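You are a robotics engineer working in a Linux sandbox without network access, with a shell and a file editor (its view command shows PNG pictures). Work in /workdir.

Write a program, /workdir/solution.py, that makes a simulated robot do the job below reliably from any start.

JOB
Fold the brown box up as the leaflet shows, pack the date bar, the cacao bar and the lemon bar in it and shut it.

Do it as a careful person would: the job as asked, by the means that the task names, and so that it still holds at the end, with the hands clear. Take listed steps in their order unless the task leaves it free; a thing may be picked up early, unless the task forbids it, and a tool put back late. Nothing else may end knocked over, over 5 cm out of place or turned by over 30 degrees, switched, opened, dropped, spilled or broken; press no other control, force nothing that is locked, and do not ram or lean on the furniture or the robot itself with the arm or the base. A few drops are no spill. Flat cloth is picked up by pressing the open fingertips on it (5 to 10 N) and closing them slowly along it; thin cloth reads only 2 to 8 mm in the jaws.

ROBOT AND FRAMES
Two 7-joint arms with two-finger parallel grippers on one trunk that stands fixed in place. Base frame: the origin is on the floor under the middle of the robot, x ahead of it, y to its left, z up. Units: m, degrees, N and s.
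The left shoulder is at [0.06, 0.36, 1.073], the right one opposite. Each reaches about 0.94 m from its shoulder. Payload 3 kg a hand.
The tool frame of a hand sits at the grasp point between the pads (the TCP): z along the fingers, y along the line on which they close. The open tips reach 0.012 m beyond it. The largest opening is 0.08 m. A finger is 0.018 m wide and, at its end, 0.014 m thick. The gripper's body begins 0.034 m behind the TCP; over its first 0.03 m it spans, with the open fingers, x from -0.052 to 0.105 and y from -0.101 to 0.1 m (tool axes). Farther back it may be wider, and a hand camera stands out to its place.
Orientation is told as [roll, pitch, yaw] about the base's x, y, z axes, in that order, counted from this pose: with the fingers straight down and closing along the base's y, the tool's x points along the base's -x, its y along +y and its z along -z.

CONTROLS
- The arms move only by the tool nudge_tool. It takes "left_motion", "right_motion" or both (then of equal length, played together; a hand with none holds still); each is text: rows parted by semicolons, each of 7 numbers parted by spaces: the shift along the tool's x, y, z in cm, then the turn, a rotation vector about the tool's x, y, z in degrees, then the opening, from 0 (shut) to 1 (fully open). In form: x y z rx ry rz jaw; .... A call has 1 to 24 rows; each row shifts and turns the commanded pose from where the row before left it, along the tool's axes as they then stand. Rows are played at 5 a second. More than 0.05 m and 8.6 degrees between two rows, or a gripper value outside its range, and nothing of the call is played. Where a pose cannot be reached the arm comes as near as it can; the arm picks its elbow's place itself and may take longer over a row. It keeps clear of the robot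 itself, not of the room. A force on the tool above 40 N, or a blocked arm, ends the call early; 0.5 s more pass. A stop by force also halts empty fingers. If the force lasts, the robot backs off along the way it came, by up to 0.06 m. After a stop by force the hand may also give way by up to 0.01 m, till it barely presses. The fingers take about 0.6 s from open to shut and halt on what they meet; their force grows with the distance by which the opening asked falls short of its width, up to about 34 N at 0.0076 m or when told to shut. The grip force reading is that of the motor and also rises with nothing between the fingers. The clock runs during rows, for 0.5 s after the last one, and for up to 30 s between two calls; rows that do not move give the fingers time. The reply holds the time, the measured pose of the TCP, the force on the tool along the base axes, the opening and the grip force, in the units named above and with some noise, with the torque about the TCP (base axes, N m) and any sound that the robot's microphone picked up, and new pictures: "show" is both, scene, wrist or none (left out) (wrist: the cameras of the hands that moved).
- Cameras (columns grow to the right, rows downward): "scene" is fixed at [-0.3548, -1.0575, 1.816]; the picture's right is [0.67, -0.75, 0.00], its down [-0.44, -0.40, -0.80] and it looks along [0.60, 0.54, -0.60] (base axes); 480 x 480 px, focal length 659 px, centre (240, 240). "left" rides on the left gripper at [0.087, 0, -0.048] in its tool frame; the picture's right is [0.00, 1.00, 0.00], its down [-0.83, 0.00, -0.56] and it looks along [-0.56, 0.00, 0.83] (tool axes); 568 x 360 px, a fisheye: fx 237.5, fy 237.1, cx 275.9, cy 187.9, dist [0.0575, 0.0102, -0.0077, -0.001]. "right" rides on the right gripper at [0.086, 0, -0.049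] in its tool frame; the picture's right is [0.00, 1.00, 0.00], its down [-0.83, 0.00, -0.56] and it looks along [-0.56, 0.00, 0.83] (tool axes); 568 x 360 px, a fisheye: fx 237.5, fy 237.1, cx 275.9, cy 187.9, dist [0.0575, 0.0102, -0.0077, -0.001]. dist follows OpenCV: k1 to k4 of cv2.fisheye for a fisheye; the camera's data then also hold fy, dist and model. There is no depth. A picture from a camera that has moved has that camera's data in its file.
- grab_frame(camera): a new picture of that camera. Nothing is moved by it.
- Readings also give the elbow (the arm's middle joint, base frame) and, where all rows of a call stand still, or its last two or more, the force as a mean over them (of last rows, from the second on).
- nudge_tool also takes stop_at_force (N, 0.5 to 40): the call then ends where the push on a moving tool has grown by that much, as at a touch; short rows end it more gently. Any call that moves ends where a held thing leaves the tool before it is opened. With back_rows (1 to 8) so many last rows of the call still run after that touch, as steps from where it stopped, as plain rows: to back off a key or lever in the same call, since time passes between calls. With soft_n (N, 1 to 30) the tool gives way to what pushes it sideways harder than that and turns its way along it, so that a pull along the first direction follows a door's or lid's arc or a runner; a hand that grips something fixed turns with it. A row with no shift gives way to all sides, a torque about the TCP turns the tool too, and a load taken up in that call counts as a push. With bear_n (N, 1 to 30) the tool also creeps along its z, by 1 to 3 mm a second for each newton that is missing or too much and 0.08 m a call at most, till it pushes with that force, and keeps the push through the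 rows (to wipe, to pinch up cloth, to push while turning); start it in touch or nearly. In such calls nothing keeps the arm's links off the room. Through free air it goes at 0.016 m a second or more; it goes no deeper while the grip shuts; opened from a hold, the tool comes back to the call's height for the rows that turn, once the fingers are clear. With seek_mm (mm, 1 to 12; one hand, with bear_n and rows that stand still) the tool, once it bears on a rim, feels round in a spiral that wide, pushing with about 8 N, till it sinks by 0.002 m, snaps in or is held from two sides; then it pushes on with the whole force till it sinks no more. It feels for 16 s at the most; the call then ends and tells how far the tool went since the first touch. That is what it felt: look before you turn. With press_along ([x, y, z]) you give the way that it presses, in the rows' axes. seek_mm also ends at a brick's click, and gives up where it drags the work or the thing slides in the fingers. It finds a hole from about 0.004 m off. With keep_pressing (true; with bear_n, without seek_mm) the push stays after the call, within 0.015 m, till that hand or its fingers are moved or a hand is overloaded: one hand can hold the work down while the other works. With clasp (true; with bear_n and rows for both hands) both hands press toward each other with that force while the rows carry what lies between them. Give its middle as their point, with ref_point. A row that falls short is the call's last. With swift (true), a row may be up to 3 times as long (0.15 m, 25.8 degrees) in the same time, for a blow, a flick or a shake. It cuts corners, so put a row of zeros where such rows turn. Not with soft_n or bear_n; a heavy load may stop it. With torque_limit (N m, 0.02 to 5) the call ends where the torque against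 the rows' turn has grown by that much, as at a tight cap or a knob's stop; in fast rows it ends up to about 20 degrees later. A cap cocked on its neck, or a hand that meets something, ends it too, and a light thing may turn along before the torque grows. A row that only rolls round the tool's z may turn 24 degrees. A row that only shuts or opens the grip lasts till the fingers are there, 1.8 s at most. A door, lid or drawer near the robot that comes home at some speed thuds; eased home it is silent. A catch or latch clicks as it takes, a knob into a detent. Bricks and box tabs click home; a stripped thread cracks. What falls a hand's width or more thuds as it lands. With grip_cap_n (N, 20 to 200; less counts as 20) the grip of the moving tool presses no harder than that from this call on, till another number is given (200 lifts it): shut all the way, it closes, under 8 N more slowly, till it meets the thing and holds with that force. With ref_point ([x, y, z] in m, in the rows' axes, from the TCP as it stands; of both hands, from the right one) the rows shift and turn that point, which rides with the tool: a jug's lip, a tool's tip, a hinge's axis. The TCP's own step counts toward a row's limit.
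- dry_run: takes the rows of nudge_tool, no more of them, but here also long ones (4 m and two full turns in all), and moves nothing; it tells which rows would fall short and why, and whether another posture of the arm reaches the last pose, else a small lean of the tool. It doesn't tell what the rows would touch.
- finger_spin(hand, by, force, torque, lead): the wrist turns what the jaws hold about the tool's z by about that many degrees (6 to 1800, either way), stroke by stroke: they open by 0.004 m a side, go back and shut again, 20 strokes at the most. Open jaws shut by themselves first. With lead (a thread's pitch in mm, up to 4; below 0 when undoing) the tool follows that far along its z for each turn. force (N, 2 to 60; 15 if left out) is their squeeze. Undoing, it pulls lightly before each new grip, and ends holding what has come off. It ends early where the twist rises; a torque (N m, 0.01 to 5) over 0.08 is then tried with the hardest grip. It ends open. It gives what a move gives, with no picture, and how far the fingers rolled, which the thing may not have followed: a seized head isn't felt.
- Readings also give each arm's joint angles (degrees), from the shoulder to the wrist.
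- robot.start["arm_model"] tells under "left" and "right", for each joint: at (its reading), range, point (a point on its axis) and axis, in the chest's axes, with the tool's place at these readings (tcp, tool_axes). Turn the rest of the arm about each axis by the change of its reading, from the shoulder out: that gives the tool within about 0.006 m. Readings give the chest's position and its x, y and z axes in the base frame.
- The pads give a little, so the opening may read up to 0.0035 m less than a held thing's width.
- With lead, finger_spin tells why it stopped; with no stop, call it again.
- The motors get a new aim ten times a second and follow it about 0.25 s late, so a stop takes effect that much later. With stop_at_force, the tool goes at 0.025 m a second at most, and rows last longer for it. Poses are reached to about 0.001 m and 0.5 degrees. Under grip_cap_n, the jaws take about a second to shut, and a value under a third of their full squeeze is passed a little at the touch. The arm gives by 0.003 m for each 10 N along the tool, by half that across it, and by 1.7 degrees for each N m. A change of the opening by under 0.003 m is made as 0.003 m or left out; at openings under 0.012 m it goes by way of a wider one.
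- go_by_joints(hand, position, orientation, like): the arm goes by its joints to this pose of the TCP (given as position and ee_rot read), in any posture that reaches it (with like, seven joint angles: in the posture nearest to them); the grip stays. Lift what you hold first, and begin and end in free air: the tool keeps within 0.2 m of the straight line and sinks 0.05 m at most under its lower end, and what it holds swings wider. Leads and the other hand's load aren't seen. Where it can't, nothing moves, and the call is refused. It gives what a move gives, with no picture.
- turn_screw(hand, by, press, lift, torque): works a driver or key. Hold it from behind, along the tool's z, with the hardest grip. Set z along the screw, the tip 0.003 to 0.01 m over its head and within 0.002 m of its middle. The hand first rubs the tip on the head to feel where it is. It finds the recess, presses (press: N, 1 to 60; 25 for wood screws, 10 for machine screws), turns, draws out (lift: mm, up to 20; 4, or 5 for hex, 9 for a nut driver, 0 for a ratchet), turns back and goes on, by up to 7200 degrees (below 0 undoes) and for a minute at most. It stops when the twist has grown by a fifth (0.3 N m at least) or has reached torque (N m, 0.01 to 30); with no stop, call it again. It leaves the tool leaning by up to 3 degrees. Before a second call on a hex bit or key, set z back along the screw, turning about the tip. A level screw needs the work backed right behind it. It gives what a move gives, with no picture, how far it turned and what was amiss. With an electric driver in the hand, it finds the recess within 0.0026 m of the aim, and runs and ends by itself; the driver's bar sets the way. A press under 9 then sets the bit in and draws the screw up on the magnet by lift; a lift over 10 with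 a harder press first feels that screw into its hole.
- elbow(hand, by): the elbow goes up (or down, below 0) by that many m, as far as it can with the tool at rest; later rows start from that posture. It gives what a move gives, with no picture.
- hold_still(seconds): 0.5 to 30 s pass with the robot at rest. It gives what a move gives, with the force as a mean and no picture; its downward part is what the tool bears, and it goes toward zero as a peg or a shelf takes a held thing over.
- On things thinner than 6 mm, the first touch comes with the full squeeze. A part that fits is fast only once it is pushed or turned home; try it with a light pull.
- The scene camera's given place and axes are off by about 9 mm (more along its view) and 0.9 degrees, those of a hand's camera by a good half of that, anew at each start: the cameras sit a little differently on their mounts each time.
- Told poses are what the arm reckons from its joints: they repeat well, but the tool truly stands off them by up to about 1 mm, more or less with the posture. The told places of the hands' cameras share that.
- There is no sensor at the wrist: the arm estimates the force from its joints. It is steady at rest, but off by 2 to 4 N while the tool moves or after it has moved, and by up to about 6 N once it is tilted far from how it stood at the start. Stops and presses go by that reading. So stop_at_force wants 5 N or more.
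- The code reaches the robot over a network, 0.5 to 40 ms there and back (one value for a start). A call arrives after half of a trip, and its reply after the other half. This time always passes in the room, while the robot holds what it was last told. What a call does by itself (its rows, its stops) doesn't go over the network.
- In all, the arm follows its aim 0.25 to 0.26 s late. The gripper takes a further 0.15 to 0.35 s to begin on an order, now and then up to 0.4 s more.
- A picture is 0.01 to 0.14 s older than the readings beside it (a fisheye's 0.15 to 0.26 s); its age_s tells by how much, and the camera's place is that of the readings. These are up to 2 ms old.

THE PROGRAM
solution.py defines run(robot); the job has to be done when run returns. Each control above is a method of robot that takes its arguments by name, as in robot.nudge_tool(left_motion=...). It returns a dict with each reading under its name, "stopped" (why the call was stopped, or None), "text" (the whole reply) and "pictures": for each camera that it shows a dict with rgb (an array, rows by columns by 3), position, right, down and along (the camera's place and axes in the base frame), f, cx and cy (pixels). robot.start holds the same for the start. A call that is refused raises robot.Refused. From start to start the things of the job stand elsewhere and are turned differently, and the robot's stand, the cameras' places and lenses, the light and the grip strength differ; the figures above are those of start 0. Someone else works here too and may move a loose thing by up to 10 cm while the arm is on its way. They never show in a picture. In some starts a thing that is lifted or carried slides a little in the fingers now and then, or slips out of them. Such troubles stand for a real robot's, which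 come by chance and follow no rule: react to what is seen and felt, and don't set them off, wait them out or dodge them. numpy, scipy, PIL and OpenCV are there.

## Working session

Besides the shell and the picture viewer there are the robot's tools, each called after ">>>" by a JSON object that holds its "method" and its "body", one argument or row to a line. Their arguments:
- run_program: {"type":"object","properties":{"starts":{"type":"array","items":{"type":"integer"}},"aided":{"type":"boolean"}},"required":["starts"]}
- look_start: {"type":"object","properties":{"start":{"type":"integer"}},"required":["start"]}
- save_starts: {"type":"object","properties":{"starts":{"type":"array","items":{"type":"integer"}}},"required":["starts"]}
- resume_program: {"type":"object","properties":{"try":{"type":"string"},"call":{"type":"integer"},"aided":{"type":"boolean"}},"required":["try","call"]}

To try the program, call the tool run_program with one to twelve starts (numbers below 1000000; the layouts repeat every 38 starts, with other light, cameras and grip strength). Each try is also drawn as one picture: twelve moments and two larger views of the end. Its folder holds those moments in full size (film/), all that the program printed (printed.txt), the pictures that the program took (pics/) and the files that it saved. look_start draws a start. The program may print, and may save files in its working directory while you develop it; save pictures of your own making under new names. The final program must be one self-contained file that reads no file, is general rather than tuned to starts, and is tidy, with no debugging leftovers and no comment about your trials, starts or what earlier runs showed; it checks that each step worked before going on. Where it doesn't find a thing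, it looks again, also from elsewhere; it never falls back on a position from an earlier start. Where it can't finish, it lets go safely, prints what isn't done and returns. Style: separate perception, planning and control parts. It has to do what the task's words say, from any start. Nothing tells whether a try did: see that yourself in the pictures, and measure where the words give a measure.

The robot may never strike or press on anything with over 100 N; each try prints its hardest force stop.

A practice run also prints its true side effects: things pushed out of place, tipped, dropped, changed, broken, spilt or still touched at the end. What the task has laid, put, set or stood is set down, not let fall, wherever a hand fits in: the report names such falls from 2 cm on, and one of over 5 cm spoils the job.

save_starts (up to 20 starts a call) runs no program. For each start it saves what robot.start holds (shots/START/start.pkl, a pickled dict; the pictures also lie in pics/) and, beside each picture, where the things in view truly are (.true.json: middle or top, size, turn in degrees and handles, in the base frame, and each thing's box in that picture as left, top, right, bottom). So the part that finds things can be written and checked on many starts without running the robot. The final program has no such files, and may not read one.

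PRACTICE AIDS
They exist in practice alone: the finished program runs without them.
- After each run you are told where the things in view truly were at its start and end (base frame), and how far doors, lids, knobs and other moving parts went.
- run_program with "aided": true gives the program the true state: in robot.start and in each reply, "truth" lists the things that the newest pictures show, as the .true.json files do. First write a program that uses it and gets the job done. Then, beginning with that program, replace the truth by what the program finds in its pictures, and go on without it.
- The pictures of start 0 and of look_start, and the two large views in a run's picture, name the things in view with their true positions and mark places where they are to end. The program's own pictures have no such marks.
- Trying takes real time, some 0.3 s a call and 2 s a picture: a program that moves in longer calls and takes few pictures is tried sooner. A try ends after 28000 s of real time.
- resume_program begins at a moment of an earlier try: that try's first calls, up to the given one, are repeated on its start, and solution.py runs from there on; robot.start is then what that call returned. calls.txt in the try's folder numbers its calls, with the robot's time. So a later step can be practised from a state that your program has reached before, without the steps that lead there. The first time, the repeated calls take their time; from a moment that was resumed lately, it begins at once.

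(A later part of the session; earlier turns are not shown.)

```bash
cd /workdir/dev; cat src/e_job.py
```

```text
class Job:
    """The steps of the leaflet, each of them checked by a look and repeated where it hasn't worked."""

    def __init__(self, robot):
        self.robot = robot
        self.arms = Arms(robot)
        self.scene = Scene()

    def steps(self):
        return [
            ("finding the box and the bars", self.survey),
            ("folding up the first side", self.first_side),
            ("folding up the second side", self.second_side),
            ("turning in the ears", self.ears),
            ("raising the front wall", self.front_wall),
            ("rolling the front wall over the ears", self.roll),
            ("folding the lid's flap and wings", self.flap_and_wings),
            ("raising the back wall", self.back_wall),
            ("packing the bars", self.pack),
            ("shutting the lid", self.shut),
        ]

    # Getting about

    def travel(self, hand, goal, height=90.0):
        """Go up, across and down to the goal, clear of the box."""
        arms, scene = self.arms, self.scene
        if scene.box is not None:
            height = max(height, np.vstack(plates(scene.box, scene.bends))[:, 2].max() + 35)
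        start = arms.aim[hand]
        up = [raised(start, height - start[2])] if start[2] < height - 5 else []
        arms.play({hand: up + [raised(goal, max(0, height - goal[2]))]})
        arms.settle(hand)
        arms.play({hand: [goal] * 2}, 25)

    def aside(self, hand):
        way = self.arms.aim[hand]
        return np.r_[500, lane(self.scene) + (380 if hand == "left" else -340), ALOFT, way[3], 0, 0, way[6]]

    def step_aside(self, hand):
        if np.linalg.norm((self.aside(hand) - self.arms.aim[hand])[:3]) > 10:
            self.safely(self.travel, hand, self.aside(hand), ALOFT)

    def safely(self, action, *arguments):
        """Carry out an action; if it is broken off, get both hands free."""
        try:
            action(*arguments)
        except Halt:
            debug_halt() #dbg
            self.let_go()

    def let_go(self, hands=HANDS):
        """Raise the hands clear of everything, and bring an arm that has lost its way into a plain posture."""
        arms = self.arms
        for hand in hands:
            strayed = hand in arms.strayed
            arms.retreat(hand)
            if strayed or hand in arms.strayed or arms.twisted(hand):
                arms.unwind(hand, np.r_[self.aside(hand)[:2], 260, 0, 0, 0, 0])
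            arms.settle(hand)

    # Looking

    def view(self, hand, pose):
        self.safely(self.travel, hand, pose, ALOFT)
        return self.scene.view(hand, self.robot.grab_frame(camera=hand)["pictures"][hand])

    def look(self, outcomes=({},), along=70.0):
        """Look down on the box with the right hand; gives the view."""
        scene = self.scene
        self.let_go([hand for hand in HANDS if self.arms.twisted(hand)])
        self.step_aside("left")
        guess, elsewhere = scene.box, [Place(600, y, 180) for y in (-30, -230, 120)]
        for _ in range(6):
            view = self.view("right", overlook("right", guess.world((0, along)), wrap(guess.yaw, 225, 180)))
            if scene.find_box(view, outcomes):
                debug_look(self) #dbg
                if np.linalg.norm(scene.box.xy - guess.xy) < 40 and abs(wrap(scene.box.yaw - guess.yaw)) < 15:
                    return view
                guess = scene.box
            elif elsewhere:
                guess = elsewhere.pop(0)
        raise Trouble("the box cannot be found")

    def survey(self):
        scene = self.scene
        view = scene.view("right", self.robot.start["pictures"]["right"])
        elsewhere = [(450, -150), (450, -330), (450, 30), (490, -240)]
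        while not (scene.find_blank(view) and self.calibrate()):
            if not elsewhere:
                raise Trouble("the flat box cannot be made out")
            self.step_aside("left")
            view = self.view("right", overlook("right", elsewhere.pop(0), 180, 0, 340))
        self.find_bars()

    def calibrate(self):
        """Look at the flat box from several sides with both hands; tells whether the views agree."""
        centre = self.scene.box.world((0, 60))
        self.step_aside("left")
        right = [self.view("right", overlook("right", centre + (0, y), facing)) for y, facing in ((90, 125), (0, 180), (-90, 260))]
        self.step_aside("right")
        near = (590, max(centre[1] + 170, -40))
        left = [self.view("left", overlook("left", near, facing, 8, 320)) for facing in (205, 150)]
        return self.scene.calibrate({"left": left, "right": right})

    def find_bars(self):
        """Find the loose bars, and chart what else stands on the table."""
        self.step_aside("right")
        names, views = self.scene.loose, []
        for shift in ((0, 0), (0, 130), (-30, -80)):
            views += [self.view("left", pose) for pose in vantages(shift)]
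            names = [name for name in names if not self.scene.find_bar(views[-3:], name)]
            if not names:
                self.scene.chart_clutter(views)
                debug_bars(self) #dbg
                return
        raise Trouble("the %s bar cannot be found" % names[0])

    # Moving the box

    def bring(self, name, slack=8.0):
        """Move the box to a station, unless it lies within `slack` of it."""
        scene = self.scene
        goal = station(scene, name)
        debug("GOAL", name, goal) #dbg
        standing = [side for side, wall in SIDES.items() if scene.bends.get(wall + " side", 0) > 50]
        for limit in slack + np.arange(0, 10, 2) + 4 * (not standing):
            box = scene.box
            goal = Place(*goal.xy, wrap(goal.yaw, box.yaw))
            if np.linalg.norm(goal.xy - box.xy) < limit and abs(goal.yaw - box.yaw) < min(limit - 3, 12):
                return
            self.step_aside("left")
            self.safely(*((self.carry, goal, standing[0]) if standing else (self.drag, goal)))
            self.look()
        raise Trouble("the box cannot be moved")

    def drag(self, goal):
        """Draw the flat box along under two fingertips, first away from the bars."""
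        arms, box = self.arms, self.scene.box
        # The fingers slip on the card, so they go a little farther than it has to.
        slip = (goal.xy - box.xy) / 5
        press = waypoint("right", ROOM, (*box.xy - slip / 2, CARD - 6), 180, jaw=80)
        self.travel("right", raised(press, 18))
        arms.play({"right": [press]}, 4); report(self, "pressed")
        end = Place(*goal.xy + slip, goal.yaw)
        path = slide_path(press, box, [Place(box.xy[0], min(box.xy[1], end.xy[1]), box.yaw), end])
        self.scene.box = goal
        arms.play({"right": path}, 8); report(self, "dragged")
        arms.play({"right": [raised(path[-1], 15)]})

    def carry(self, goal, side):
        """Take the box by a side wall and slide it, turning it where it has most room."""
        arms, box = self.arms, self.scene.box
        spin = goal.yaw - box.yaw
        grip = astride("right", box, side, (0, 10, 20 if self.scene.loose else 36), 0, 56, spin=spin)
        self.travel("right", raised(grip, 45))
        self.grip_wall("right", [grip] * 2 + [with_jaw(grip, 0)] * 4)
        path = slide_path(with_jaw(grip, 0), box, [Place(*np.minimum(box.xy, goal.xy), box.yaw + spin / 2), goal])
        self.scene.box = goal
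        arms.play({"right": path}, carrying=True); report(self, "carried")
        free = with_jaw(path[-1], 50)
        arms.play({"right": [free] * 4 + [raised(free, 45)]}, 25)

    def grip_wall(self, hand, path):
        self.arms.play({hand: path}, 20); report(self, "gripped")
        if not self.arms.holds(hand, 1.2, 8):
            raise Halt("the wall is not in the jaws")

    def hold_wall(self, hand, side, end):
        """Hold the box by a side wall near one end."""
        box = self.scene.box
        grip = side_grip(hand, box, side, end)
        self.travel(hand, side_grip(hand, box, side, end, up=65))
        self.grip_wall(hand, [grip] * 2 + [with_jaw(grip, 0)] * 4)

    def release_wall(self, hand, side, end, lean=18.0, jaw=50.0):
        above = side_grip(hand, self.scene.box, side, end, lean, jaw, 70)
        self.arms.play({hand: [with_jaw(self.arms.aim[hand], jaw)] * 3 + [above]}, 25)

    # Folding

    def achieve(self, name, outcomes, action, *arguments):
        """Repeat an action at a station till the first of the outcomes is seen."""
        for _ in range(3):
            self.bring(name)
            self.safely(action, *arguments)
            self.look(outcomes)
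            if self.scene.shows(outcomes[0]):
                return
        raise Trouble("the card does not stay folded")

    def fold(self, worker, path, hold):
        """One hand holds the box down while the other takes a panel round."""
        arms, holder = self.arms, other(worker)
        enter, lift, over, leave = path
        goals = {worker: raised(enter[0], 10), holder: raised(hold, PRESS + 12)}
        for hand in ("right", "left"):
            self.travel(hand, goals[hand])
        arms.play({worker: enter, holder: ease_down(hold)}, 7); report(self, "entered")
        arms.play({worker: lift}, 10); report(self, "lifted")
        arms.play({worker: over}, 12); report(self, "over", worker)
        arms.play({worker: leave}, 25)
        arms.play({holder: [raised(hold, PRESS + 12)]})

    def first_side(self):
        side = near_side(self.scene.box)[0]

        def action():
            box, outward = self.scene.box, 90 - 90 * side
            path = fold_path("left", box, (side * SIDE_X, near_side(box)[1]), outward, SIDE_L, 139, 28)
            self.fold("left", path, hold_down("right", box, (-40 * side, 55 * side), outward + 115, 15))

        self.achieve("side", outcomes_of(SIDES[side] + " side", 68, 30, 0), action)

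    def second_side(self):
        side = -1 if "right side" in self.scene.bends else 1

        def action():
            box, worker = self.scene.box, SIDES[side]
            path = fold_path(worker, box, (side * SIDE_X, -46), 90 - 90 * side, SIDE_L, 139, 26)
            self.fold(worker, path, hold_down(other(worker), box, (-40 * side, 35), 90 + 90 * side, 6))

        self.achieve("front", outcomes_of(SIDES[side] + " side", 68, 30, 0), action)

    def ears(self):
        def action(side, end):
            arms, worker, holder = self.arms, SIDES[side], SIDES[-side]
            enter, sweep, pinch, leave = ear_path(worker, self.scene.box, side, end)
            if worker == "right":
                self.travel(worker, enter[0])
            self.hold_wall(holder, -side, -end)
            if worker == "left":
                self.travel(worker, enter[0])
            arms.play({worker: enter[1:]}, 20)
            arms.play({worker: sweep}, 10); report(self, "swept", "left")
            arms.play({worker: pinch}); report(self, "pinched", "left")
            arms.play({worker: leave}, 15)
            self.release_wall(holder, -side, -end)

        for side, end in ((1, -1), (-1, 1), (1, 1), (-1, -1)):
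            self.achieve("front", outcomes_of(ear_name(side, end), 92, 40, 0), action, side, end)

    def front_wall(self):
        def action():
            arms = self.arms
            enter, lift, over, leave = fold_path("left", self.scene.box, (-10, -WALL_Y), -90, WALL_L + TOP_L + INNER_L, 86, 30, -20)
            self.hold_wall("right", 1, 1)
            self.travel("left", raised(enter[0], 10))
            arms.play({"left": enter, "right": [raised(arms.aim["right"], -2)]}, 7); report(self, "entered", "left")
            arms.play({"left": lift}, 10); report(self, "lifted", "left")
            arms.play({"left": over}, 12); report(self, "over", "left")
            arms.play({"left": leave}, 25)
            self.release_wall("right", 1, 1)

        self.achieve("front", outcomes_of("front wall", 38, 0), action)

    def roll(self):
        def shape(front, top, inner, sides):
            return {"front wall": front, "wall top": top, "inner wall": inner, "right side": sides, "left side": sides}

        self.achieve("roll", [shape(89, 87, 92, 89.5), shape(52, 49, 2, 68), shape(40, 25, 0, 68), shape(38, 0, 0, 68)], self.roll_over)

    def roll_over(self):
        """The left hand brings the wall over the ears while the right one sets the sides upright in turn."""
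        arms, box = self.arms, self.scene.box
        enter, lift, over, down, pinch = roll_path(box, self.scene.fitted["wall top"] > 35)
        self.hold_wall("right", 1, 1)
        arms.play({"right": [side_grip("right", box, 1, 1, 0, 0, 17)]}, 3, 4); report(self, "upright", "left")
        self.travel("left", enter)
        arms.play({"left": lift}, 12); report(self, "lifted", "left")
        arms.play({"left": over[:-1]}, 10); report(self, "over", "left")
        behind = (0, 45, 10)
        for side, lean in ((-1, 22), (1, 6)):
            self.release_wall("right", -side, 1, 0, 30); report(self, "freed", "left")
            above, grip = (side_grip("right", box, side, 1, lean, 56, up) for up in (65, 20))
            arms.play({"right": [shifted(arms.aim["right"], box, behind), shifted(above, box, behind), above]})
            self.grip_wall("right", [grip] + [with_jaw(grip, 0)] * 4)
            arms.play({"right": [side_grip("right", box, side, 1, 0, 0, 18)]}, 3, 4); report(self, "upright", "left")
            if side < 0:
                arms.play({"left": over[-1:]}, 5); report(self, "over", "left")
        self.release_wall("right", 1, 1, 0, 30); report(self, "freed", "left")
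        arms.play({"right": [shifted(arms.aim["right"], box, behind), self.aside("right")]}, 30)
        arms.play({"left": down}, 5); report(self, "down", "left")
        self.lock_tabs(pinch)

    def lock_tabs(self, pinch):
        """Pinch the double wall and press it down till both tabs have clicked."""
        arms = self.arms
        free, seat = with_jaw(pinch, 30), waypoint("left", self.scene.box, (0, -WALL_Y + 4, 48), 0)
        arms.clicks = 0
        for attempt in range(3):
            if attempt:
                arms.play({"left": [raised(free, 55)] * 4 + [free]}, 10)
            arms.play({"left": [with_jaw(pinch, 22)] * 3 + [pinch] * 6}, grip_cap_n=20); report(self, "pinched", "left")
            arms.play({"left": [raised(pinch, -16 - attempt)] * 3}, 3); report(self, "sunk", "left")
            arms.play({"left": [pinch] + [free] * 3 + [raised(free, 55)]}, 20, grip_cap_n=200); report(self, "open", "left")
            arms.play({"left": [raised(seat, 14)] * 4 + [raised(seat, 3)]}, 20)
            arms.play({"left": [raised(seat, -15)] * 3}, 3); report(self, "seat", "left")
            arms.play({"left": [raised(seat, 14)]}, 10)
            if arms.clicks >= 2:
                return

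    def flap_and_wings(self):
        def flap():
            box = self.scene.box
            path = fold_path("left", box, (30, FLAP_Y), 90, FLAP_L, 125, 26, -14)
            self.fold("left", path, hold_down("right", box, (-30, 153), 270, 12, -18))

        def wing(side):
            box, worker = self.scene.box, SIDES[-side]
            path = fold_path(worker, box, (side * WING_X, 214), 90 - 90 * side, WING_L, 180, 25)
            self.fold(worker, path, hold_down(other(worker), box, (-50 * side, 160), 90 + 90 * side, 14))

        self.achieve("lid", outcomes_of("flap", 61, 0), flap)
        for side, name in SIDES.items():
            self.achieve("lid", outcomes_of(name + " wing", 89, 45, 0), wing, side)

    def back_wall(self):
        def action():
            box = self.scene.box
            enter, lift, leave = back_path(box, 45, -1.5)
            self.fold("right", (enter, lift[:6], lift[6:], leave), hold_down("left", box, (20, -35), 270, 0))

        self.achieve("pack", outcomes_of("back wall", 30, 0), action)

    # Packing

    def pack(self):
        """The first two bars go to the sides, which leaves room for the fingers around the third."""
        scene = self.scene
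        self.find_bars()
        for side in (1, -1, 0):
            for _ in range(6):
                x = berth(scene, scene.loose[0])
                if x is not None and (x * side > 46 if side else abs(x) < 16):
                    del scene.loose[0]
                    break
                self.step_aside("right")
                self.safely(self.shove if x is not None and x * side > 22 else self.fetch, side)
                if not scene.find_bar([self.look()], scene.loose[0]):
                    self.find_bars()
                debug_bars(self) #dbg
            else:
                raise Trouble("the %s bar does not go in" % scene.loose[0])

    def fetch(self, side):
        """Take a bar and set it down in the box, toward one side or in the middle."""
        arms = self.arms
        grasp, *carry = self.approach()
        jaw = arms.least_order("left", BAR_SHUT)
        arms.play({"left": [raised(grasp, 24)]}, 25)
        arms.lower("left", grasp, 3)
        arms.play({"left": [grasp] + [with_jaw(grasp, jaw)] * 5}); report(self, "picked")
        if not arms.holds("left", BAR_SHUT - 1, BAR_W + 4):
            raise Halt("the bar is not in the jaws")
        box = self.scene.box
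        carry = [with_jaw(way, jaw) for way in carry]
        over = in_box(box, 28 * side, jaw, BAR_LIFTS[1] - CARD - 0.5)
        porch = np.r_[carry[-1][:3], over[3:]]
        try:
            arms.play({"left": carry + [porch, np.r_[porch[:2], over[2:]], over]}, 20, carrying=True); report(self, "over")
            arms.lower("left", in_box(box, 28 * side, jaw), 8)
        except Halt:
            self.put_back(porch, grasp[2])
            raise
        free = with_jaw(arms.aim["left"], 40)
        arms.play({"left": [free] * 5 + [raised(free, 25), raised(free, 55)]}, 15); report(self, "placed")
        if side:
            self.shove(side)

    def put_back(self, porch, height):
        """Set a bar that is still held down in front of the box."""
        arms = self.arms
        if arms.holds("left", BAR_SHUT - 1, BAR_W + 4):
            up = np.r_[arms.aim["left"][:2], height + BAR_LIFTS[1], arms.aim["left"][3:]]
            arms.play({"left": [up, np.r_[porch[:2], up[2:]]]}, 20)
            arms.lower("left", np.r_[porch[:2], height, up[3:]], 0)

    def approach(self):
        """Come to hover over a bar that a close look has confirmed; gives the path that takes it to the box."""
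        scene, arms = self.scene, self.arms
        confirmed = None
        for _ in range(10):
            name, pick, pull = next_move(scene)
            scene.loose.sort(key=lambda key: key != name)
            if pull:
                self.pull_clear(name, *pull)
                confirmed = None
                continue
            hover = raised(pick[0], 105)
            if confirmed == name and np.abs(hover - arms.aim["left"]).max() < 10:
                arms.play({"left": [hover]})
                return pick
            confirmed = name if scene.find_bar([self.view("left", hover)], name) else None
            debug_bars(self) #dbg
            if not confirmed:
                self.find_bars()
        raise Trouble("the %s bar cannot be grasped" % scene.loose[0])

    def pull_clear(self, name, start, shift):
        """Draw a bar by its top out of a place where the hand doesn't fit around it."""
        arms, bars = self.arms, self.scene.bars
        end, bars[name] = shifted(start, ROOM, shift), Place(*bars[name].xy + shift[:2], bars[name].yaw)
        debug("PULL", name, start.round(), bars[name]) #dbg
        self.travel("left", raised(start, 40), ALOFT)
        arms.lower("left", raised(start, 5), 0)
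        arms.play({"left": [start] * 2}, 3); report(self, "pressed")
        arms.play({"left": [end]}, 8); report(self, "pulled")
        arms.play({"left": [raised(end, 15)]})

    def shove(self, side):
        """Push the bar on that side of the box toward the wall with shut fingers."""
        arms, box = self.arms, self.scene.box
        above = in_box(box, -10 * side, 0, 55)
        self.travel("left", above, 0)
        arms.play({"left": [above] * 2 + [in_box(box, -10 * side, 0, 22)]}, 20)
        arms.lower("left", in_box(box, -10 * side, 0), 3)
        arms.play({"left": [in_box(box, 22 * side, 0)] * 2}, 6); report(self, "shoved")
        arms.play({"left": [in_box(box, 14 * side, 0), in_box(box, 14 * side, 0, 55)]}, 15)

    # Shutting

    def shut(self):
        def shape(back, lid, flap):
            return {"back wall": back, "lid": lid, "flap": flap}

        outcomes = [shape(87, 94, 84), shape(85, 84, 75), shape(80, 70, 61)]
        outcomes += [shape(back, lid, 61) for lid in (50, 25, 0) for back in (32, 47)]
        for _ in range(3):
            self.bring("pack", 50)
            self.safely(self.close_lid)
            self.look(outcomes, 150)
            if self.scene.shows(outcomes[0]):
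                return
        raise Trouble("the lid does not stay shut")

    def close_lid(self):
        """The right hand brings the lid down while the left one tucks its flap in."""
        arms, box = self.arms, self.scene.box
        enter, lift, lower = lid_path(box, self.scene.fitted["back wall"])
        hold = on_front(box)
        self.travel("right", enter[0])
        self.travel("left", raised(hold, PRESS + 12))
        arms.play({"left": ease_down(hold), "right": enter[1:]}, 10); report(self, "entered", "right")
        arms.play({"right": lift}, 12); report(self, "lifted", "right")
        ready = at_flap(box, 22, 20, 24)
        arms.play({"left": [raised(hold, 10), shifted(hold, box, (0, -40, 45)), shifted(ready, box, (0, -20, 5))]}, 15)
        arms.play({"right": lower}, 6); report(self, "lowered", "right")
        arms.play({"left": [ready] + [at_flap(box, 23, bend) for bend in (40, 55, 70)]}, 8); report(self, "met", "right")
        arms.play({"left": [at_flap(box, 22, bend) for bend in (80, 92, 106, 120)]}, 8); report(self, "tucked", "right")
        stages = ((19, 120, 20), (16, 120, 20), (13, 115, 19), (10, 100, 13))
        arms.play({"right": [over_lid(box, gape, 3.5) for gape, _, _ in stages], "left": [at_flap(box, *stage) for stage in stages]}); report(self, "in", "right")
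        arms.play({"left": [shifted(arms.aim["left"], box, by) for by in ((0, -14, 3), (0, -60, 25))]}, 15); report(self, "away", "right")
        for gape, push in ((5, 3), (2, 4), (0, 5)):
            arms.play({"right": [over_lid(box, gape, push)]}, 3); report(self, "pressed", "right")
        free = shifted(over_lid(box, 0), box, (0, 4, 8))
        arms.play({"right": [over_lid(box, 0), free, raised(free, 60)]}, 8); report(self, "done", "right")


def run(robot):
    job = Job(robot)
    steps = job.steps()
    for done, (_, step) in enumerate(steps):
        try:
            step()
        except Trouble as trouble:
            print("Stopped because %s. Not done: %s." % (trouble, "; ".join(what for what, _ in steps[done:])))
            job.let_go()
            return
    job.step_aside("right")
```

```bash
cd /workdir/dev; cat src/d_ctrl.py; cat loc.py | head -120
```

```text
# ------------------------------------------------------------------- control
class Arms:
    """Plays waypoints and keeps track of the commanded poses."""

    def __init__(self, robot):
        self.robot = robot
        self.reply = robot.start
        self.postures = {hand: robot.start[hand + "_joint angles"] for hand in HANDS}
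        self.aim = {hand: self.measured(hand) for hand in HANDS}
        self.strayed = set()
        self.clicks = 0

    def measured(self, hand):
        axes = Rotation.from_euler("xyz", self.reply[hand + "_ee_rot"], degrees=True).as_matrix()
        swing = np.cross([0, 0, 1], axes[:, 2])
        swing *= np.degrees(np.arccos(min(1.0, axes[2, 2]))) / max(np.linalg.norm(swing), 1e-9)
        twist = turn(-swing) @ axes
        yaw = wrap(np.degrees(np.arctan2(twist[1, 0], twist[0, 0])), YAW_MIDDLE[hand])
        position = np.array(self.reply[hand + "_position"]) * 1000 - [0, 0, TABLE_Z]
        return np.array([*position, yaw, *swing[:2], min(80.0, self.opening(hand))])

    def opening(self, hand):
        return self.reply[hand + "_opening"] * 1000

    def holds(self, hand, thinnest, thickest):
        return thinnest < self.opening(hand) < thickest and self.reply[hand + "_grip_force"] > 1.5

    def twisted(self, hand):
        """Whether the arm has drifted into a posture with its shoulder turned over."""
        return abs(self.reply[hand + "_joint angles"][2]) > 70

    def settle(self, hand):
        """Count on from where the hand truly is."""
        self.aim[hand] = with_jaw(self.measured(hand), self.aim[hand][6])

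    def play(self, paths, step=40.0, spin=8.0, carrying=False, **options):
        """Move each hand through its waypoints, all starting together."""
        rows = {hand: subdivide(self.aim[hand], path, step, spin) for hand, path in paths.items()}
        count = max(map(len, rows.values()))
        rows = {hand: ways + ways[-1:] * (count - len(ways)) for hand, ways in rows.items()}
        for first in range(0, count, 24):
            text = self.nudge({hand: ways[first:first + 24] for hand, ways in rows.items()}, options)
            if self.reply["stopped"]:
                if carrying or "held thing" not in text:
                    raise Halt(self.reply["stopped"])
                # Card that gives in the jaws is reported as lost, so the rest is still played.
                done = min(first + int(re.search(r"stopped in row (\d+)", text)[1]), count - 1)
                self.play({hand: ways[done:] for hand, ways in rows.items()}, step, spin, **options)
                return
        if self.strayed & set(paths):
            raise Halt("a pose is out of reach")

    def nudge(self, rows, options):
        motions = {hand + "_motion": ";".join(map(self.row, [self.aim[hand]] + ways, ways)) for hand, ways in rows.items()}
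        try:
            self.reply = self.robot.nudge_tool(**motions, **options)
        except self.robot.Refused as refusal:
            raise Halt(str(refusal)) from refusal
        debug_reply(self) #dbg
        text = self.reply["text"]
        self.clicks += text.count("click")
        for hand, ways in rows.items():
            self.aim[hand] = ways[-1]
            if self.reply["stopped"]:
                self.settle(hand)
            miss = self.measured(hand) - self.aim[hand]
            self.strayed.discard(hand)
            if hand + " hand out of reach" in text and max(np.linalg.norm(miss[:3]), 2 * np.linalg.norm(miss[3:6])) > 8:
                self.strayed.add(hand)
        return text

    @staticmethod
    def row(start, goal):
        axes = attitude(start)
        spin = Rotation.from_matrix(axes.T @ attitude(goal)).as_rotvec(degrees=True)
        return " ".join("%.4f" % v for v in (*(axes.T @ (goal - start)[:3] / 10), *spin, goal[6] / 80))

    def lower(self, hand, goal, slack):
        """Come down gently; a touch within `slack` of the goal counts as there."""
        try:
            self.play({hand: [goal]}, 10, stop_at_force=8)
        except Halt:
            if hand in self.strayed or self.aim[hand][2] > goal[2] + slack:
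                raise

    def least_order(self, hand, opening):
        """The least opening to ask for that sets the jaws, which go in whole steps, where this one does.

        Asked for nearly the width that they hold, they may shut with their full force. Tried in free air.
        """
        way = self.aim[hand]

        def reached(order):
            self.play({hand: [with_jaw(way, order)] * 3})
            reading = self.opening(hand)
            self.play({hand: [way] * 3})
            return reading

        step = reached(opening)
        for less in (0.5, 0.25, 0.125):
            if reached(opening - less) > step - 0.5:
                opening -= less
        debug("JAW", step, opening) #dbg
        return opening

    def retreat(self, hand):
        """Open what is held and draw back along the fingers, whatever they meet."""
        start = self.aim[hand]
        if self.holds(hand, 1.2, 80):
            start = with_jaw(start, min(80, self.opening(hand) + 12))
        back = shifted(start, ROOM, -np.clip(110 - start[2], 0, 70) * attitude(start)[:, 2])
        for path in ([start] * 5, [back], [raised(back, max(0, 250 - back[2]))]):
            try:
                self.play({hand: path}, 20, grip_cap_n=200)
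            except Halt:
                continue

    def unwind(self, hand, goal):
        """Go by the joints to a pose in free air, in a posture like the first one."""
        orientation = Rotation.from_matrix(attitude(goal) @ DOWN).as_euler("xyz", degrees=True)
        position = (goal[:3] + [0, 0, TABLE_Z]) / 1000
        try:
            self.reply = self.robot.go_by_joints(hand=hand, position=position.tolist(), orientation=orientation.tolist(), like=list(self.postures[hand]))
        except self.robot.Refused:
            debug("UNWIND REFUSED", hand) #dbg
            return
        debug("UNWOUND", hand, self.reply[hand + "_joint angles"]) #dbg
        self.strayed.discard(hand)


import sys,time,os,re,base64; sys.path.insert(0,'/workdir/dev'); from sim import *
import types
def parts(*fs): return ''.join(open('/workdir/dev/src/%s.py'%f).read() for f in fs)
MAIN=('a_base','b_see','c_plan','d_ctrl','e_job')
def source(first=0,last=99,verb=1,state=None):
    s=parts(*MAIN,'z_dev').replace('FIRST, LAST = 0, 99','FIRST, LAST = %d, %d'%(first,last)).replace('VERB = 1','VERB = %d'%verb)
    if state: s=s.replace('STATE = None','STATE = %r'%base64.b64encode(open(state+'/state_%d.pkl'%first,'rb').read()))
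    return s
def final(): return re.sub(r'; report\(self.*\)\n','\n',re.sub(r'.*#dbg\n','',parts(*MAIN)))
if __name__=='__main__':
    if sys.argv[1]=='final': open('/workdir/solution.py','w').write(final()); sys.exit()
    if sys.argv[1]=='build': open('/workdir/solution.py','w').write(source(*map(int,sys.argv[2:5]),*sys.argv[5:])); sys.exit()
    start,first,last=map(int,sys.argv[1:4]); kw=eval('dict(%s)'%(sys.argv[4] if len(sys.argv)>4 else ''))
    sol=types.ModuleType('sol'); sys.modules['sol']=sol; exec(compile(source(first,last,kw.pop('verb',1)),'sol','exec'),sol.__dict__)
    if 'patch' in kw: exec(kw.pop('patch'),sol.__dict__)
    t=time.time()
    if first: s=pickle.load(open(f'/tmp/snap_{start}_{first}.pkl','rb')); s.P.update(kw); s.calls=0
    else: s=Sim(start,**{'edge':.527,**kw})
    try: sol.run(s)
    finally:
        print('sim t %.0f real %.0f'%(s.d.time,time.time()-t),{sol.short(k):round(float(v)) for k,v in s.angles().items()}); pickle.dump((s.P,s.hist),open('/tmp/last.pkl','wb'))
```

```bash
cd /workdir/dev; cat src/b_see.py
```

```text
# ---------------------------------------------------------------- perception
def blank():
    """Each panel's parent, a point and the direction of its hinge, and its outline when flat."""
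    def strip(half, start, stop, end_half=None):
        return [(-half, start), (half, start), (end_half or half, stop), (-(end_half or half), stop)]

    top, inner, lid = WALL_Y + WALL_L, WALL_Y + WALL_L + TOP_L, WALL_Y + BACK_L
    panels = {
        "base": (None, (0, 0), (1, 0), strip(SIDE_X, -WALL_Y, WALL_Y)),
        "front wall": ("base", (0, -WALL_Y), (-1, 0), strip(SIDE_X, -WALL_Y, -top)),
        "wall top": ("front wall", (0, -top), (-1, 0), strip(78.5, -top, -inner)),
        "inner wall": ("wall top", (0, -inner), (-1, 0), strip(78.5, -inner, -inner - INNER_L, 75.5)),
        "back wall": ("base", (0, WALL_Y), (1, 0), strip(SIDE_X, WALL_Y, lid)),
        "lid": ("back wall", (0, lid), (1, 0), strip(WING_X, lid, FLAP_Y)),
        "flap": ("lid", (0, FLAP_Y), (1, 0), strip(73, FLAP_Y, FLAP_Y + FLAP_L, 61)),
    }
    for side, name in SIDES.items():
        def mirrored(outline, end=1):
            return [(side * x, end * y) for x, y in outline]

        rim = SIDE_X + SIDE_L
        outline = [(SIDE_X, -EAR_Y), (rim, -EAR_Y), (rim, EAR_Y), (SIDE_X, EAR_Y)]
        panels[name + " side"] = (("base", (side * SIDE_X, 0), (0, -side), mirrored(outline)))
        for end, reach in ((-1, 123), (1, 118)):
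            outline = [(84.7, EAR_Y), (123, EAR_Y), (123, reach - 20), (113, reach), (84.7, reach)]
            panels[ear_name(side, end)] = (name + " side", (0, end * EAR_Y), (end, 0), mirrored(outline, end))
        outline = [(WING_X, 121), (86, 123.5), (95, 131), (105, 145), (113, 159), (113, 228), (WING_X, 240)]
        panels[name + " wing"] = ("lid", (side * WING_X, 0), (0, -side), mirrored(outline))
    return panels


def ear_name(side, end):
    return "%s %s ear" % (SIDES[side], "back" if end > 0 else "front")


def slab(outline, low, high):
    return np.array([(x, y, z) for z in (low, high) for x, y in outline], float)


PANELS = {name: (parent, np.append(pivot, 0), np.append(axis, 0), slab(outline, -CARD / 2, CARD / 2))
          for name, (parent, pivot, axis, outline) in blank().items()}


def plates(place, bends):
    """The corners of every panel of a box at that place with its creases bent so."""
    frames, corners = {None: (place.axes, np.append(place.xy, CARD / 2))}, []
    for name, (parent, pivot, axis, shape) in PANELS.items():
        axes, origin = frames[parent]
        if bends.get(name):
            bend = turn(bends[name] * axis)
            axes, origin = axes @ bend, origin + axes @ (pivot - bend @ pivot)
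        frames[name] = axes, origin
        corners.append(shape @ axes.T + origin)
    return corners


def block(place, half_width, half_length, low, high):
    return place.world(slab([(x, y) for x in (-half_width, half_width) for y in (-half_length, half_length)], low, high))


def bar_block(place):
    return block(place, BAR_W / 2, BAR_L / 2, 0, BAR_H)


class Chart:
    """A grid of square cells on the table; x runs along its columns and y along its rows."""

    def __init__(self, low, high, cell):
        self.low, self.cell = np.array(low, float), cell
        x, y = np.meshgrid(*(np.arange(a, b + cell / 2, cell) for a, b in zip(low, high)))
        self.points = np.dstack([x, y, 0 * x])

    def paint(self, shapes, grow=0.0):
        """The cells that the hulls of the given sets of points cover."""
        image = np.zeros(self.points.shape[:2], np.uint8)
        for shape in shapes:
            cells = np.clip((shape[:, :2] - self.low) / self.cell, -2000, 2000)
            cv2.fillConvexPoly(image, cv2.convexHull(np.round(cells * 16).astype(np.int32)), 1, shift=4)
        return self.distance(image) <= grow if grow else image > 0

    def distance(self, marked):
        return cv2.distanceTransform((marked == 0).astype(np.uint8), cv2.DIST_L2, 5) * self.cell

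    def read(self, image, points):
        cells = np.round((points[..., :2] - self.low) / self.cell).astype(int)
        return image[np.clip(cells[..., 1], 0, image.shape[0] - 1), np.clip(cells[..., 0], 0, image.shape[1] - 1)]


class View:
    """One picture of a hand's fisheye camera."""

    def __init__(self, picture, mount):
        self.focal = np.array([picture["f"], picture["fy"]])
        self.centre = np.array([picture["cx"], picture["cy"]])
        self.angles = np.linspace(0, 1.45, 300)
        self.radii = self.angles * np.polyval([*picture["dist"][::-1], 1], self.angles ** 2)
        self.told_position = np.array(picture["position"]) * 1000 - [0, 0, TABLE_Z]
        self.told_axes = np.array([picture[key] for key in ("right", "down", "along")])
        self.remount(mount)
        self.rgb = picture["rgb"].astype(np.float32)
        logs = np.log(cv2.GaussianBlur(self.rgb, (0, 0), 0.9) + 2)
        self.white = logs.min(axis=2)
        self.tint = logs[..., :2] - logs[..., 1:]
        spots = (np.dstack(np.meshgrid(*map(np.arange, self.white.shape[::-1]))) - self.centre) / self.focal
        # The rim of the lens and the part with the hand's own fingers tell nothing.
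        self.valid = ((np.linalg.norm(spots, axis=2) < 1.15) & (spots[..., 1] < 0.23)).astype(np.float32)
        self.evidence = {}

    def remount(self, error):
        """Allow for a camera that sits shifted and turned on its mount."""
        self.position = self.told_position + error[:3] @ self.told_axes
        self.axes = turn(error[3:]) @ self.told_axes

    def classify(self, card_tint):
        """Score every pixel from -1 to 1 for each kind of surface, by its tint against that of the card."""
        red, yellow = np.moveaxis(self.tint - card_tint, 2, 0)
        hue = red - 0.3 * yellow
        bright = self.rgb.max(axis=2) > 248
        glare = bright & (self.rgb.min(axis=2) > 170)
        margins = {
            "card": [(0.045 - hue) / 0.02, (hue + 0.042) / 0.02, (yellow + 0.1) / 0.05, (0.5 - yellow) / 0.05],
            "table": [np.maximum(glare, np.min([(-0.035 - hue) / 0.02, (hue + 0.15) / 0.02, (0.1 - yellow) / 0.05], axis=0))],
            "date": [(red - 0.5 * yellow - 0.14) / 0.12],
            "cacao": [(-red - yellow - 0.52) / 0.15, 1 - 2 * glare],
            "lemon": [(yellow - 0.12) / 0.15, (-0.025 - hue) / 0.04, np.maximum(bright, (red + 0.1) / 0.05)],
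        }
        self.evidence = {kind: (np.clip(np.min(m, axis=0), -1, 1) * self.valid).astype(np.float32) for kind, m in margins.items()}

    def pixels(self, points):
        seen = (points - self.position) @ self.axes.T
        off = np.linalg.norm(seen[..., :2], axis=-1, keepdims=True) + 1e-9
        radius = np.interp(np.arctan2(off, seen[..., 2:]), self.angles, self.radii, right=9)
        return self.centre + self.focal * radius * seen[..., :2] / off

    def rays(self, pixels):
        """Lines of sight in the camera's own axes."""
        spots = (pixels - self.centre) / self.focal
        off = np.linalg.norm(spots, axis=-1, keepdims=True) + 1e-9
        angle = np.interp(off, self.radii, self.angles)
        return np.concatenate([np.sin(angle) * spots / off, np.cos(angle)], axis=-1)

    def cast(self, points):
        """Where the lines of sight through the points meet the table's plane."""
        sight = points - self.position
        return self.position - sight * self.position[2] / np.minimum(sight[..., 2:], -1e-3)

    def sample(self, image, points):
        return remap(image, self.pixels(points))


def remap(image, pixels):
    return cv2.remap(image, pixels.astype(np.float32), None, cv2.INTER_LINEAR)


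def best_match(layers, chart, templates, centre, spread):
    """Slide sets of templates over charted layers; gives the best score near the centre, its place and its set's key."""
    best = (-np.inf, None, None)
    near = np.abs(chart.points[..., :2] - centre).max(axis=2) <= spread
    for key, kernels in templates:
        scores = sum(cv2.filter2D(layer, -1, kernel.astype(np.float32), borderType=cv2.BORDER_CONSTANT) for layer, kernel in zip(layers, kernels))
        cell = np.unravel_index(np.where(near, scores, -np.inf).argmax(), scores.shape)
        if scores[cell] > best[0]:
            best = (scores[cell], chart.points[cell][:2], key)
    return best


def rough_box(view, guess, bends, yaws, spread):
    """The place within `spread` of the guess where the box's outline covers the card best."""
    cell, size = 5.0, 360.0
    chart = Chart(guess.xy - size - spread, guess.xy + size + spread, cell)
    frame = Chart(guess.xy - size, guess.xy + size, cell)

    def template(yaw):
        inside = frame.paint(map(view.cast, plates(Place(*guess.xy, yaw), bends)))
        return yaw, [2.0 * inside - (frame.distance(inside) < 20)]

    _, xy, yaw = best_match([view.sample(view.evidence["card"], chart.points)], chart, map(template, yaws), guess.xy, spread)
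    return Place(*xy, yaw)


def best_shape(view, place, shapes):
    """The set of bends that covers the card best; the first one where the picture hardly tells."""
    chart = Chart(place.xy - 380, place.xy + 380, 2.0)
    card = view.sample(view.evidence["card"], chart.points)
    areas = [card[chart.paint(map(view.cast, plates(place, bends)))].sum() * chart.cell ** 2 for bends in shapes]
    areas[0] += 150
    debug("areas", np.round(np.array(areas) - areas[0])) #dbg
    return shapes[np.argmax(areas)]


def trace(view, solids, reach):
    """Follow the outline of the solids and find the card's border within `reach` pixels of it.

    Gives the numbers of the corners between which each find lies, the lines of sight to the finds,
    and how many points of the outline were in view.
    """
    flat = view.cast(np.vstack(solids))
    firsts = np.cumsum([0] + [len(solid) for solid in solids])
    hulls = [a + cv2.convexHull(flat[a:b, :2].astype(np.float32), returnPoints=False)[:, 0] for a, b in zip(firsts, firsts[1:])]
    ends, spots, normals, borders = [], [], [], []
    for hull in hulls:
        lines = []
        for a, b in zip(hull, np.roll(hull, -1)):
            length = np.linalg.norm(flat[b] - flat[a]) + 1e-9
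            normal = np.cross(flat[b] - flat[a], [0, 0, 1]) / length
            lines.append([*normal[:2], -normal @ flat[a]])
            for offset in np.arange(3, min(length, 400) - 3, 4):
                ends.append((a, b))
                spots.append(flat[a] + (flat[b] - flat[a]) * offset / length)
                normals.append(normal)
        borders.append(np.array(lines))
    ends, spots, normals = map(np.array, (ends, spots, normals))
    beyond = spots[:, None] + normals[:, None] * np.array([[0.3], [4.0], [8.0]])
    bare = np.all([(beyond[..., :2] @ lines[:, :2].T + lines[:, 2]).max(axis=2).min(axis=1) > 0 for lines in borders], axis=0)
    ends, spots, normals = ends[bare], spots[bare], normals[bare]

    at = view.pixels(spots)
    along = view.pixels(spots + np.cross([0, 0, 1], normals)) - at
    outward = along[:, ::-1] * [1, -1] / (np.linalg.norm(along, axis=1, keepdims=True) + 1e-9)
    outward *= np.sign(np.sum(outward * (view.pixels(spots + normals) - at), axis=1, keepdims=True))
    steps = np.arange(-reach - 4, reach + 4.25, 0.5)
    tracks = at[:, None] + steps[:, None] * outward[:, None]
    seen = remap(view.valid, tracks).min(axis=1) > 0.99
    drop = cv2.filter2D(remap(view.evidence["card"], tracks), -1, np.sign(np.arange(7.0, -8, -1))[None] / 14)[:, 8:-8]
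    rough = steps[8:-8][(drop - 0.015 * np.abs(steps[8:-8])).argmax(axis=1)]
    slope = np.linalg.norm(cv2.filter2D(remap(view.rgb, tracks), -1, np.array([[-1.0, -1, 0, 1, 1]])), axis=2)
    weights = (slope * (np.abs(steps - rough[:, None]) < 2.3)) ** 4 + 1e-9
    found = at + outward * (weights @ steps / weights.sum(axis=1))[:, None]
    good = seen & (drop.max(axis=1) > 0.45)
    return ends[good], view.rays(found[good]), seen.sum()


def fit_box(views, place, bends, mounts=()):
    """Fit the box's place and bends to its outline in the views.

    `mounts` lists groups of views of one camera each, whose mount is then fitted too. Gives the place,
    the bends, the mounts and, for each view, the share of the outline that lies on the card's border.
    """
    names = [name for name in PANELS if name != "base"]
    prior = np.r_[place.xy, place.yaw, [bends.get(name, 0.0) for name in names], np.zeros(6 * len(mounts))]
    play = np.r_[100, 100, 30, [6.0 if bends.get(name) else 0.7 for name in names], [4, 4, 7, 0.5, 0.5, 0.5] * len(mounts)]

    def unpack(values):
        errors = values[3 + len(names):].reshape(-1, 6)
        for group, error in zip(mounts, errors):
            for view in group:
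                view.remount(error)
        return Place(*values[:3]), dict(zip(names, values[3:])), errors

    def misses(values, traces):
        corners = np.vstack(plates(*unpack(values)[:2]))
        for view, (ends, rays, _) in zip(views, traces):
            normals = np.cross(corners[ends[:, 0]] - view.position, corners[ends[:, 1]] - view.position)
            yield view.focal[0] * np.sum(normals * (rays @ view.axes), axis=1) / np.linalg.norm(normals, axis=1)

    values = prior
    for reach in (16, 9, 5, 3, 2) if mounts else (12, 7, 3, 2):
        solids = plates(*unpack(values)[:2])
        traces = [trace(view, solids, reach) for view in views]
        for _ in range(2):
            miss = np.concatenate([*misses(values, traces)])
            slopes = np.array([np.concatenate([*misses(values + 1e-3 * row, traces)]) - miss for row in np.diag(play)]).T / 1e-3
            change = np.zeros(len(values))
            for _ in range(8):
                weights = 0.5 / (1 + ((miss + slopes @ change) / (reach / 4)) ** 2)
                normal = slopes.T @ (weights[:, None] * slopes) + np.eye(len(values))
                change = -np.linalg.solve(normal, slopes.T @ (weights * miss) + (values - prior) / play)
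            values = values + change * play
    shares = [np.sum(np.abs(miss) < 1.2) / max(count, 100) for miss, (_, _, count) in zip(misses(values, traces), traces)]
    return (*unpack(values), shares)


def typical_tint(view, points, saturated=False):
    """The median tint at those points; with `saturated`, of the more deeply coloured kind among them."""
    tints = view.sample(view.tint, points)[view.sample(view.valid, points) > 0.99]
    if saturated and len(tints):
        depth = tints.sum(axis=1)
        tints = tints[depth >= np.mean(np.percentile(depth, [15, 85]))]
    return np.median(tints, axis=0) if len(tints) else np.zeros(2)


def table_edge(views):
    """How far ahead the table begins, or None."""
    chart = Chart((380, -450), (680, 450), 1.0)
    votes = 0
    for view in views:
        table, card = (view.sample(view.evidence[kind], chart.points) for kind in ("table", "card"))
        kinds = (table > 0) - 1.0 * (np.maximum(table, card) < -0.3)
        rise = cv2.filter2D(kinds, -1, np.sign(np.arange(-15.0, 16))[None] / 30)
        votes = votes + np.sum(rise.clip(0) ** 3, axis=0)
    debug("edge votes", votes.max().round()) #dbg
    return chart.points[0, votes.argmax(), 0] if votes.max() > 40 else None


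def match_bar(view, name, guess, cell, yaws):
    """The score and the place near the guess of a bar, which has a white label in a wrapper of its colour."""
    chart, frame = (Chart(guess.xy - size, guess.xy + size, cell) for size in (130, 90))

    def template(yaw):
        bar = Place(*guess.xy, guess.yaw + yaw)
        body, wrapper, label = (frame.paint([view.cast(corners)]) for corners in (
            bar_block(bar), block(bar, BAR_W / 2, WRAPPER_L / 2, 0, BAR_H), block(bar, 12, 23, BAR_H, BAR_H)))
        around = (frame.distance(body) < 7) & ~body
        rim, rest, label, around = (part / part.sum() for part in (wrapper & ~label, body & ~label, label, around))
        return bar.yaw, [rim - (label + around) / 2, 0.7 * (label - rim), 0.3 * (around - rest)]

    layers = [view.sample(image, chart.points) for image in (view.evidence[name].clip(0), view.white, view.evidence["table"].clip(0))]
    score, xy, yaw = best_match(layers, chart, map(template, yaws), guess.xy, 36)
    return score, Place(*xy, yaw)


def bar_candidates(view, name, edge):
    """The score and the place of each thing in the view that looks like the bar with that wrapper."""
    def colour_at(points, kind=name):
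        return view.sample(view.evidence[kind].clip(0), points + [0, 0, BAR_H])

    chart = Chart((edge, -350), (1020, 400), 2.5)
    colour = cv2.GaussianBlur(colour_at(chart.points), (0, 0), 7)
    for _ in range(4):
        seed = chart.points[np.unravel_index(colour.argmax(), colour.shape)]
        if colour.max() < 0.025:
            break
        colour[np.linalg.norm(chart.points - seed, axis=2) < 55] = 0
        _, place = match_bar(view, name, Place(*seed[:2], 0), 2.5, range(0, 180, 10))
        score, place = match_bar(view, name, place, 1.0, np.arange(-9, 9.1, 1.5))
        wrapper = place.world(Chart((-19, -22), (19, 22), 1.0).points)
        shares = {kind: colour_at(wrapper, kind).mean() for kind in BAR_NAMES}
        whole = view.sample(view.valid, bar_block(place)[None]).min() > 0.99
        if whole and score > 0.5: debug(name[0], round(float(score), 2), round(float(shares[name]), 2), place) #dbg
        if whole and score > 0.7 and shares[name] > 0.06 and max(shares, key=shares.get) == name:
            yield score, place


def bare_table(view, chart):
    """The cells where the view shows plain table top."""
    grey = cv2.GaussianBlur(view.white, (0, 0), 0.8)
    sharp = np.hypot(*np.gradient(grey)) > 0.035
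    plain = (view.evidence["table"] > 0) & (cv2.dilate(sharp.astype(np.uint8), np.ones((3, 3))) == 0)
    return view.sample(plain.astype(np.float32), chart.points) > 0.5


class Scene:
    """What the cameras have told of the table so far."""

    def __init__(self):
        self.mounts = {hand: np.zeros(6) for hand in HANDS}
        self.tints = {}
        self.box = None
        self.bends = {}
        self.fitted = {}
        self.edge = None
        self.bars = {}
        self.loose = list(BAR_NAMES)
        self.chart = Chart((400, -450), (1100, 450), 3.0)
        self.clutter = None

    def view(self, hand, picture):
        view = View(picture, self.mounts[hand])
        if hand in self.tints:
            view.classify(self.tints[hand])
        return view

    def find_blank(self, view):
        """Find the flat box in a view of the right hand, taking it for the deepest colour on the table ahead."""
        ahead = view.position[:2] + (230, 0)
        self.tints["right"] = typical_tint(view, Chart(ahead - (120, 200), ahead + (130, 200), 5).points, saturated=True)
        view.classify(self.tints["right"])
        self.box = Place(*ahead, 0)
        return self.find_box(view, near=False, least=0.5)

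    def calibrate(self, views):
        """Fit both cameras' colours and mounts to views of the flat box, and find the table's edge."""
        card = self.box.world(Chart((-60, -130), (60, 220), 5).points)
        for hand, group in views.items():
            self.tints[hand] = np.median([typical_tint(view, card) for view in group], axis=0)
            for view in group:
                view.classify(self.tints[hand])
        groups = [views[hand] for hand in HANDS]
        every = sum(groups, [])
        box, _, mounts, shares = fit_box(every, self.box, {}, groups)
        self.edge = table_edge(every)
        debug("CAL", np.round(shares, 2), np.round(mounts, 1).tolist(), box, self.edge) #dbg
        if min(shares) < 0.6 or self.edge is None:
            return False
        self.box, self.mounts = box, dict(zip(HANDS, mounts))
        return True

    def find_box(self, view, outcomes=({},), near=True, least=0.72):
        """Find the box, and which of the outcomes (changes to its bends) has come about."""
        shapes = [{**self.bends, **outcome} for outcome in outcomes]
        searches = [(np.arange(-30, 31, 5), 130)] * near + [(np.arange(-180, 180, 6), 260)]
        for turns, spread in searches:
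            for shape in shapes:
                place = rough_box(view, self.box, shape, self.box.yaw + turns, spread)
                place = rough_box(view, place, shape, place.yaw + np.arange(-4, 5, 2), 25)
                place = fit_box([view], place, shape)[0]
                bends = best_shape(view, place, shapes)
                place, fitted, _, (share,) = fit_box([view], place, bends)
                debug("share %.2f" % share) #dbg
                if share > least:
                    self.box, self.bends, self.fitted = place, bends, fitted
                    return True
        return False

    def shows(self, outcome):
        return all(self.bends.get(name) == bend and self.fitted[name] > bend - 9 for name, bend in outcome.items())

    def find_bar(self, views, name):
        candidates = [found for view in views for found in bar_candidates(view, name, self.edge)]
        if candidates:
            self.bars[name] = max(candidates, key=lambda found: found[0])[1]
        return bool(candidates)

    def chart_clutter(self, views):
        """Mark all that none of the views shows to be bare table, a bar or the box."""
        chart = self.chart
        free = chart.points[..., 0] < self.edge + 12
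        for view in views:
            known = [bar_block(bar) for bar in self.bars.values()] + plates(self.box, self.bends)
            free |= bare_table(view, chart) | chart.paint(map(view.cast, known), 10)
        marked = cv2.morphologyEx((~free).astype(np.uint8), cv2.MORPH_OPEN, np.ones((2, 2)))
        _, labels, stats, _ = cv2.connectedComponentsWithStats(marked)
        marked[stats[labels, cv2.CC_STAT_AREA] < 25] = 0
        self.clutter = chart.distance(chart.distance(marked) > 36) > 36
```

```bash
cd /workdir; cat /tmp/st.sh; bash /tmp/st.sh 040 | cut -c1-260; ls; ls tries 2>/dev/null | tail -20; cat dev/src/z_dev.py
```

```text
for d in /workdir/runs/$1_*; do awk -v d=${d##*/} '/^==/{st=$2} /^[a-z]+ +t /{last=$1; t=$3} /^  > stopped.*force on the tool passed/{print d, "step",st,"after",last,t, substr($0,5,32)}' $d/log.txt; done
040_start50 step 5 after freed 351.7 stopped in row 6 (left hand): th
040_start57 step 6 after lifted 452.6 stopped in row 5 (right hand): t
040_start59 step 6 after lifted 454.8 stopped in row 5 (left hand): th
040_start60 step 6 after lifted 450.3 stopped in row 5 (right hand): t
040_start89 step 6 after lifted 443.1 stopped in row 5 (right hand): t
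dev
pics
runs
shots
solution.py
start0


FIRST, LAST = 0, 99
STATE = None
VERB = 1
import pickle, base64, sys, time
TRUTH = {}; NOTES = []
def local(robot): return type(robot).__name__ == 'Sim'
import builtins
LOG = None
def print(*a): builtins.print(*a, file=LOG or sys.stdout, flush=True)
def debug(*a): NOTES.append(' '.join(str(x) for x in a))
def flush():
    if NOTES and VERB: print('      .', ' ; '.join(NOTES)[:900])
    NOTES.clear()
def debug_halt(): print('  > HALT', sys.exc_info()[1])
def take(T):
    for k in [k for k in TRUTH if k.startswith('brown box ')]: del TRUTH[k]
    for t in T: TRUTH[t['name']] = t
def true_place(n):
    b = TRUTH.get(n)
    return b and Place(b['centre'][0] * 1000, b['centre'][1] * 1000, b['yaw'])
def short(k): return ''.join(w[0] for w in k.replace('lid ', '').split())
def debug_reply(arms):
    if LOG: JOINTS.write('%.1f %s\n' % (arms.reply['t'], ' '.join('%g' % v for k in ('_joint angles', '_contact_force') for h in HANDS for v in arms.reply[h + k]))); JOINTS.flush()
    for ln in arms.reply['text'].split('\n'):
        if not ln.startswith(('stops so far', 't:', 'left_', 'right_', 'chest', 'left joints', 'right joints')): print('  >', ln[:200])
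def debug_look(job):
    s = job.scene; t = true_place('brown box'); out = '    LOOK t %.0f %s' % (job.arms.reply['t'], s.box)
    if t: out += ' err(%.1f %.1f %.1f)' % (*(s.box.xy - t.xy), wrap(s.box.yaw - t.yaw))
    for k, v in s.bends.items():
        n = TRUTH.get('brown box ' + {'flap': 'lid flap'}.get(k, k.replace('wing', 'lid wing')))
        if abs(s.fitted[k] - v) > 4 or n and abs(n['now'] - v) > 4: out += ' %s=%.0f/%.0f/%s' % (short(k), v, s.fitted[k], n and round(n['now']))
    print(out); flush()
def debug_bars(job):
    out = '    BARS'
    for n, b in job.scene.bars.items():
        t = true_place(n + ' bar'); out += ' %s%s' % (n[0], b)
        if t: out += 'e(%.1f %.1f %.0f)' % (*(b.xy - t.xy), wrap(b.yaw - t.yaw, 0, 180))
    print(out); flush()
def report(job, tag, cam=None):
    a = job.arms; out = '%-9s t %.1f' % (tag, a.reply['t'])
    for h in HANDS:
        e = a.measured(h) - a.aim[h]; f = a.reply[h + '_contact_force']
        out += ' | %s e(%.1f %.1f %.1f) F(%.1f %.1f %.1f) w%.1f g%.0f' % (h[0], *e[:3], *f, a.opening(h), a.reply[h + '_grip_force']) + (' q' + ','.join('%.0f' % v for v in a.reply[h + '_joint angles']) if VERB > 1 else '')
    if VERB: print(out)
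    if local(a.robot): a.robot.note(tag)
    if cam and VERB > 2:
        T = a.robot.truth() if local(a.robot) else a.robot.grab_frame(camera=cam).get('truth', [])
        b = true_place('brown box') if take(T) is None else 0
        print('    SEE', b, ' '.join('%s=%.0f' % (short(t['name'][10:]), t['now']) for t in T if abs(t.get('now', 0)) > 1))
class Tap:
    def __init__(self, robot): self.r = robot; self.calls = 0
    def __getattr__(self, k):
        f = getattr(self.r, k)
        if k in ('start', 'Refused') or not callable(f): return f
        def call(*a, **kw):
            self.calls += 1; r = f(*a, **kw)
            if k == 'grab_frame': take(r.get('truth', []))
            return r
        return call
def run(robot):
    global LOG, JOINTS
    if not local(robot): LOG = open('log.txt', 'w'); JOINTS = open('joints.txt', 'w')
    job = Job(robot); job.robot = Tap(robot); take(robot.start.get('truth', []))
    state = robot.saved if local(robot) else STATE and pickle.loads(base64.b64decode(STATE))
    def pack():
        s = dict(job.scene.__dict__); s.pop('chart'); s['clutter'] = None
        s['box'] = s['box'] and (*s['box'].xy, s['box'].yaw); s['bars'] = {n: (*b.xy, b.yaw) for n, b in s['bars'].items()}
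        return pickle.loads(pickle.dumps((job.arms.aim, job.arms.postures, s)))
    if state:
        job.arms.aim, job.arms.postures, s = state; s['box'] = s['box'] and Place(*s['box']); s['bars'] = {n: Place(*b) for n, b in s['bars'].items()}; job.scene.__dict__.update(s)
    for k, (what, step) in enumerate(job.steps() + [('end', lambda: job.step_aside('right'))]):
        if FIRST <= k <= LAST + 1:
            if local(robot): robot.stage(k, what, pack())
            else: pickle.dump(pack(), open('state_%d.pkl' % k, 'wb'))
            if k > LAST: break
            print('==', k, what, 't', job.arms.reply['t'])
            try: step()
            except Trouble as e: flush(); print('TROUBLE', e); builtins.print('TROUBLE', k, e); job.let_go(); return
            flush()
```

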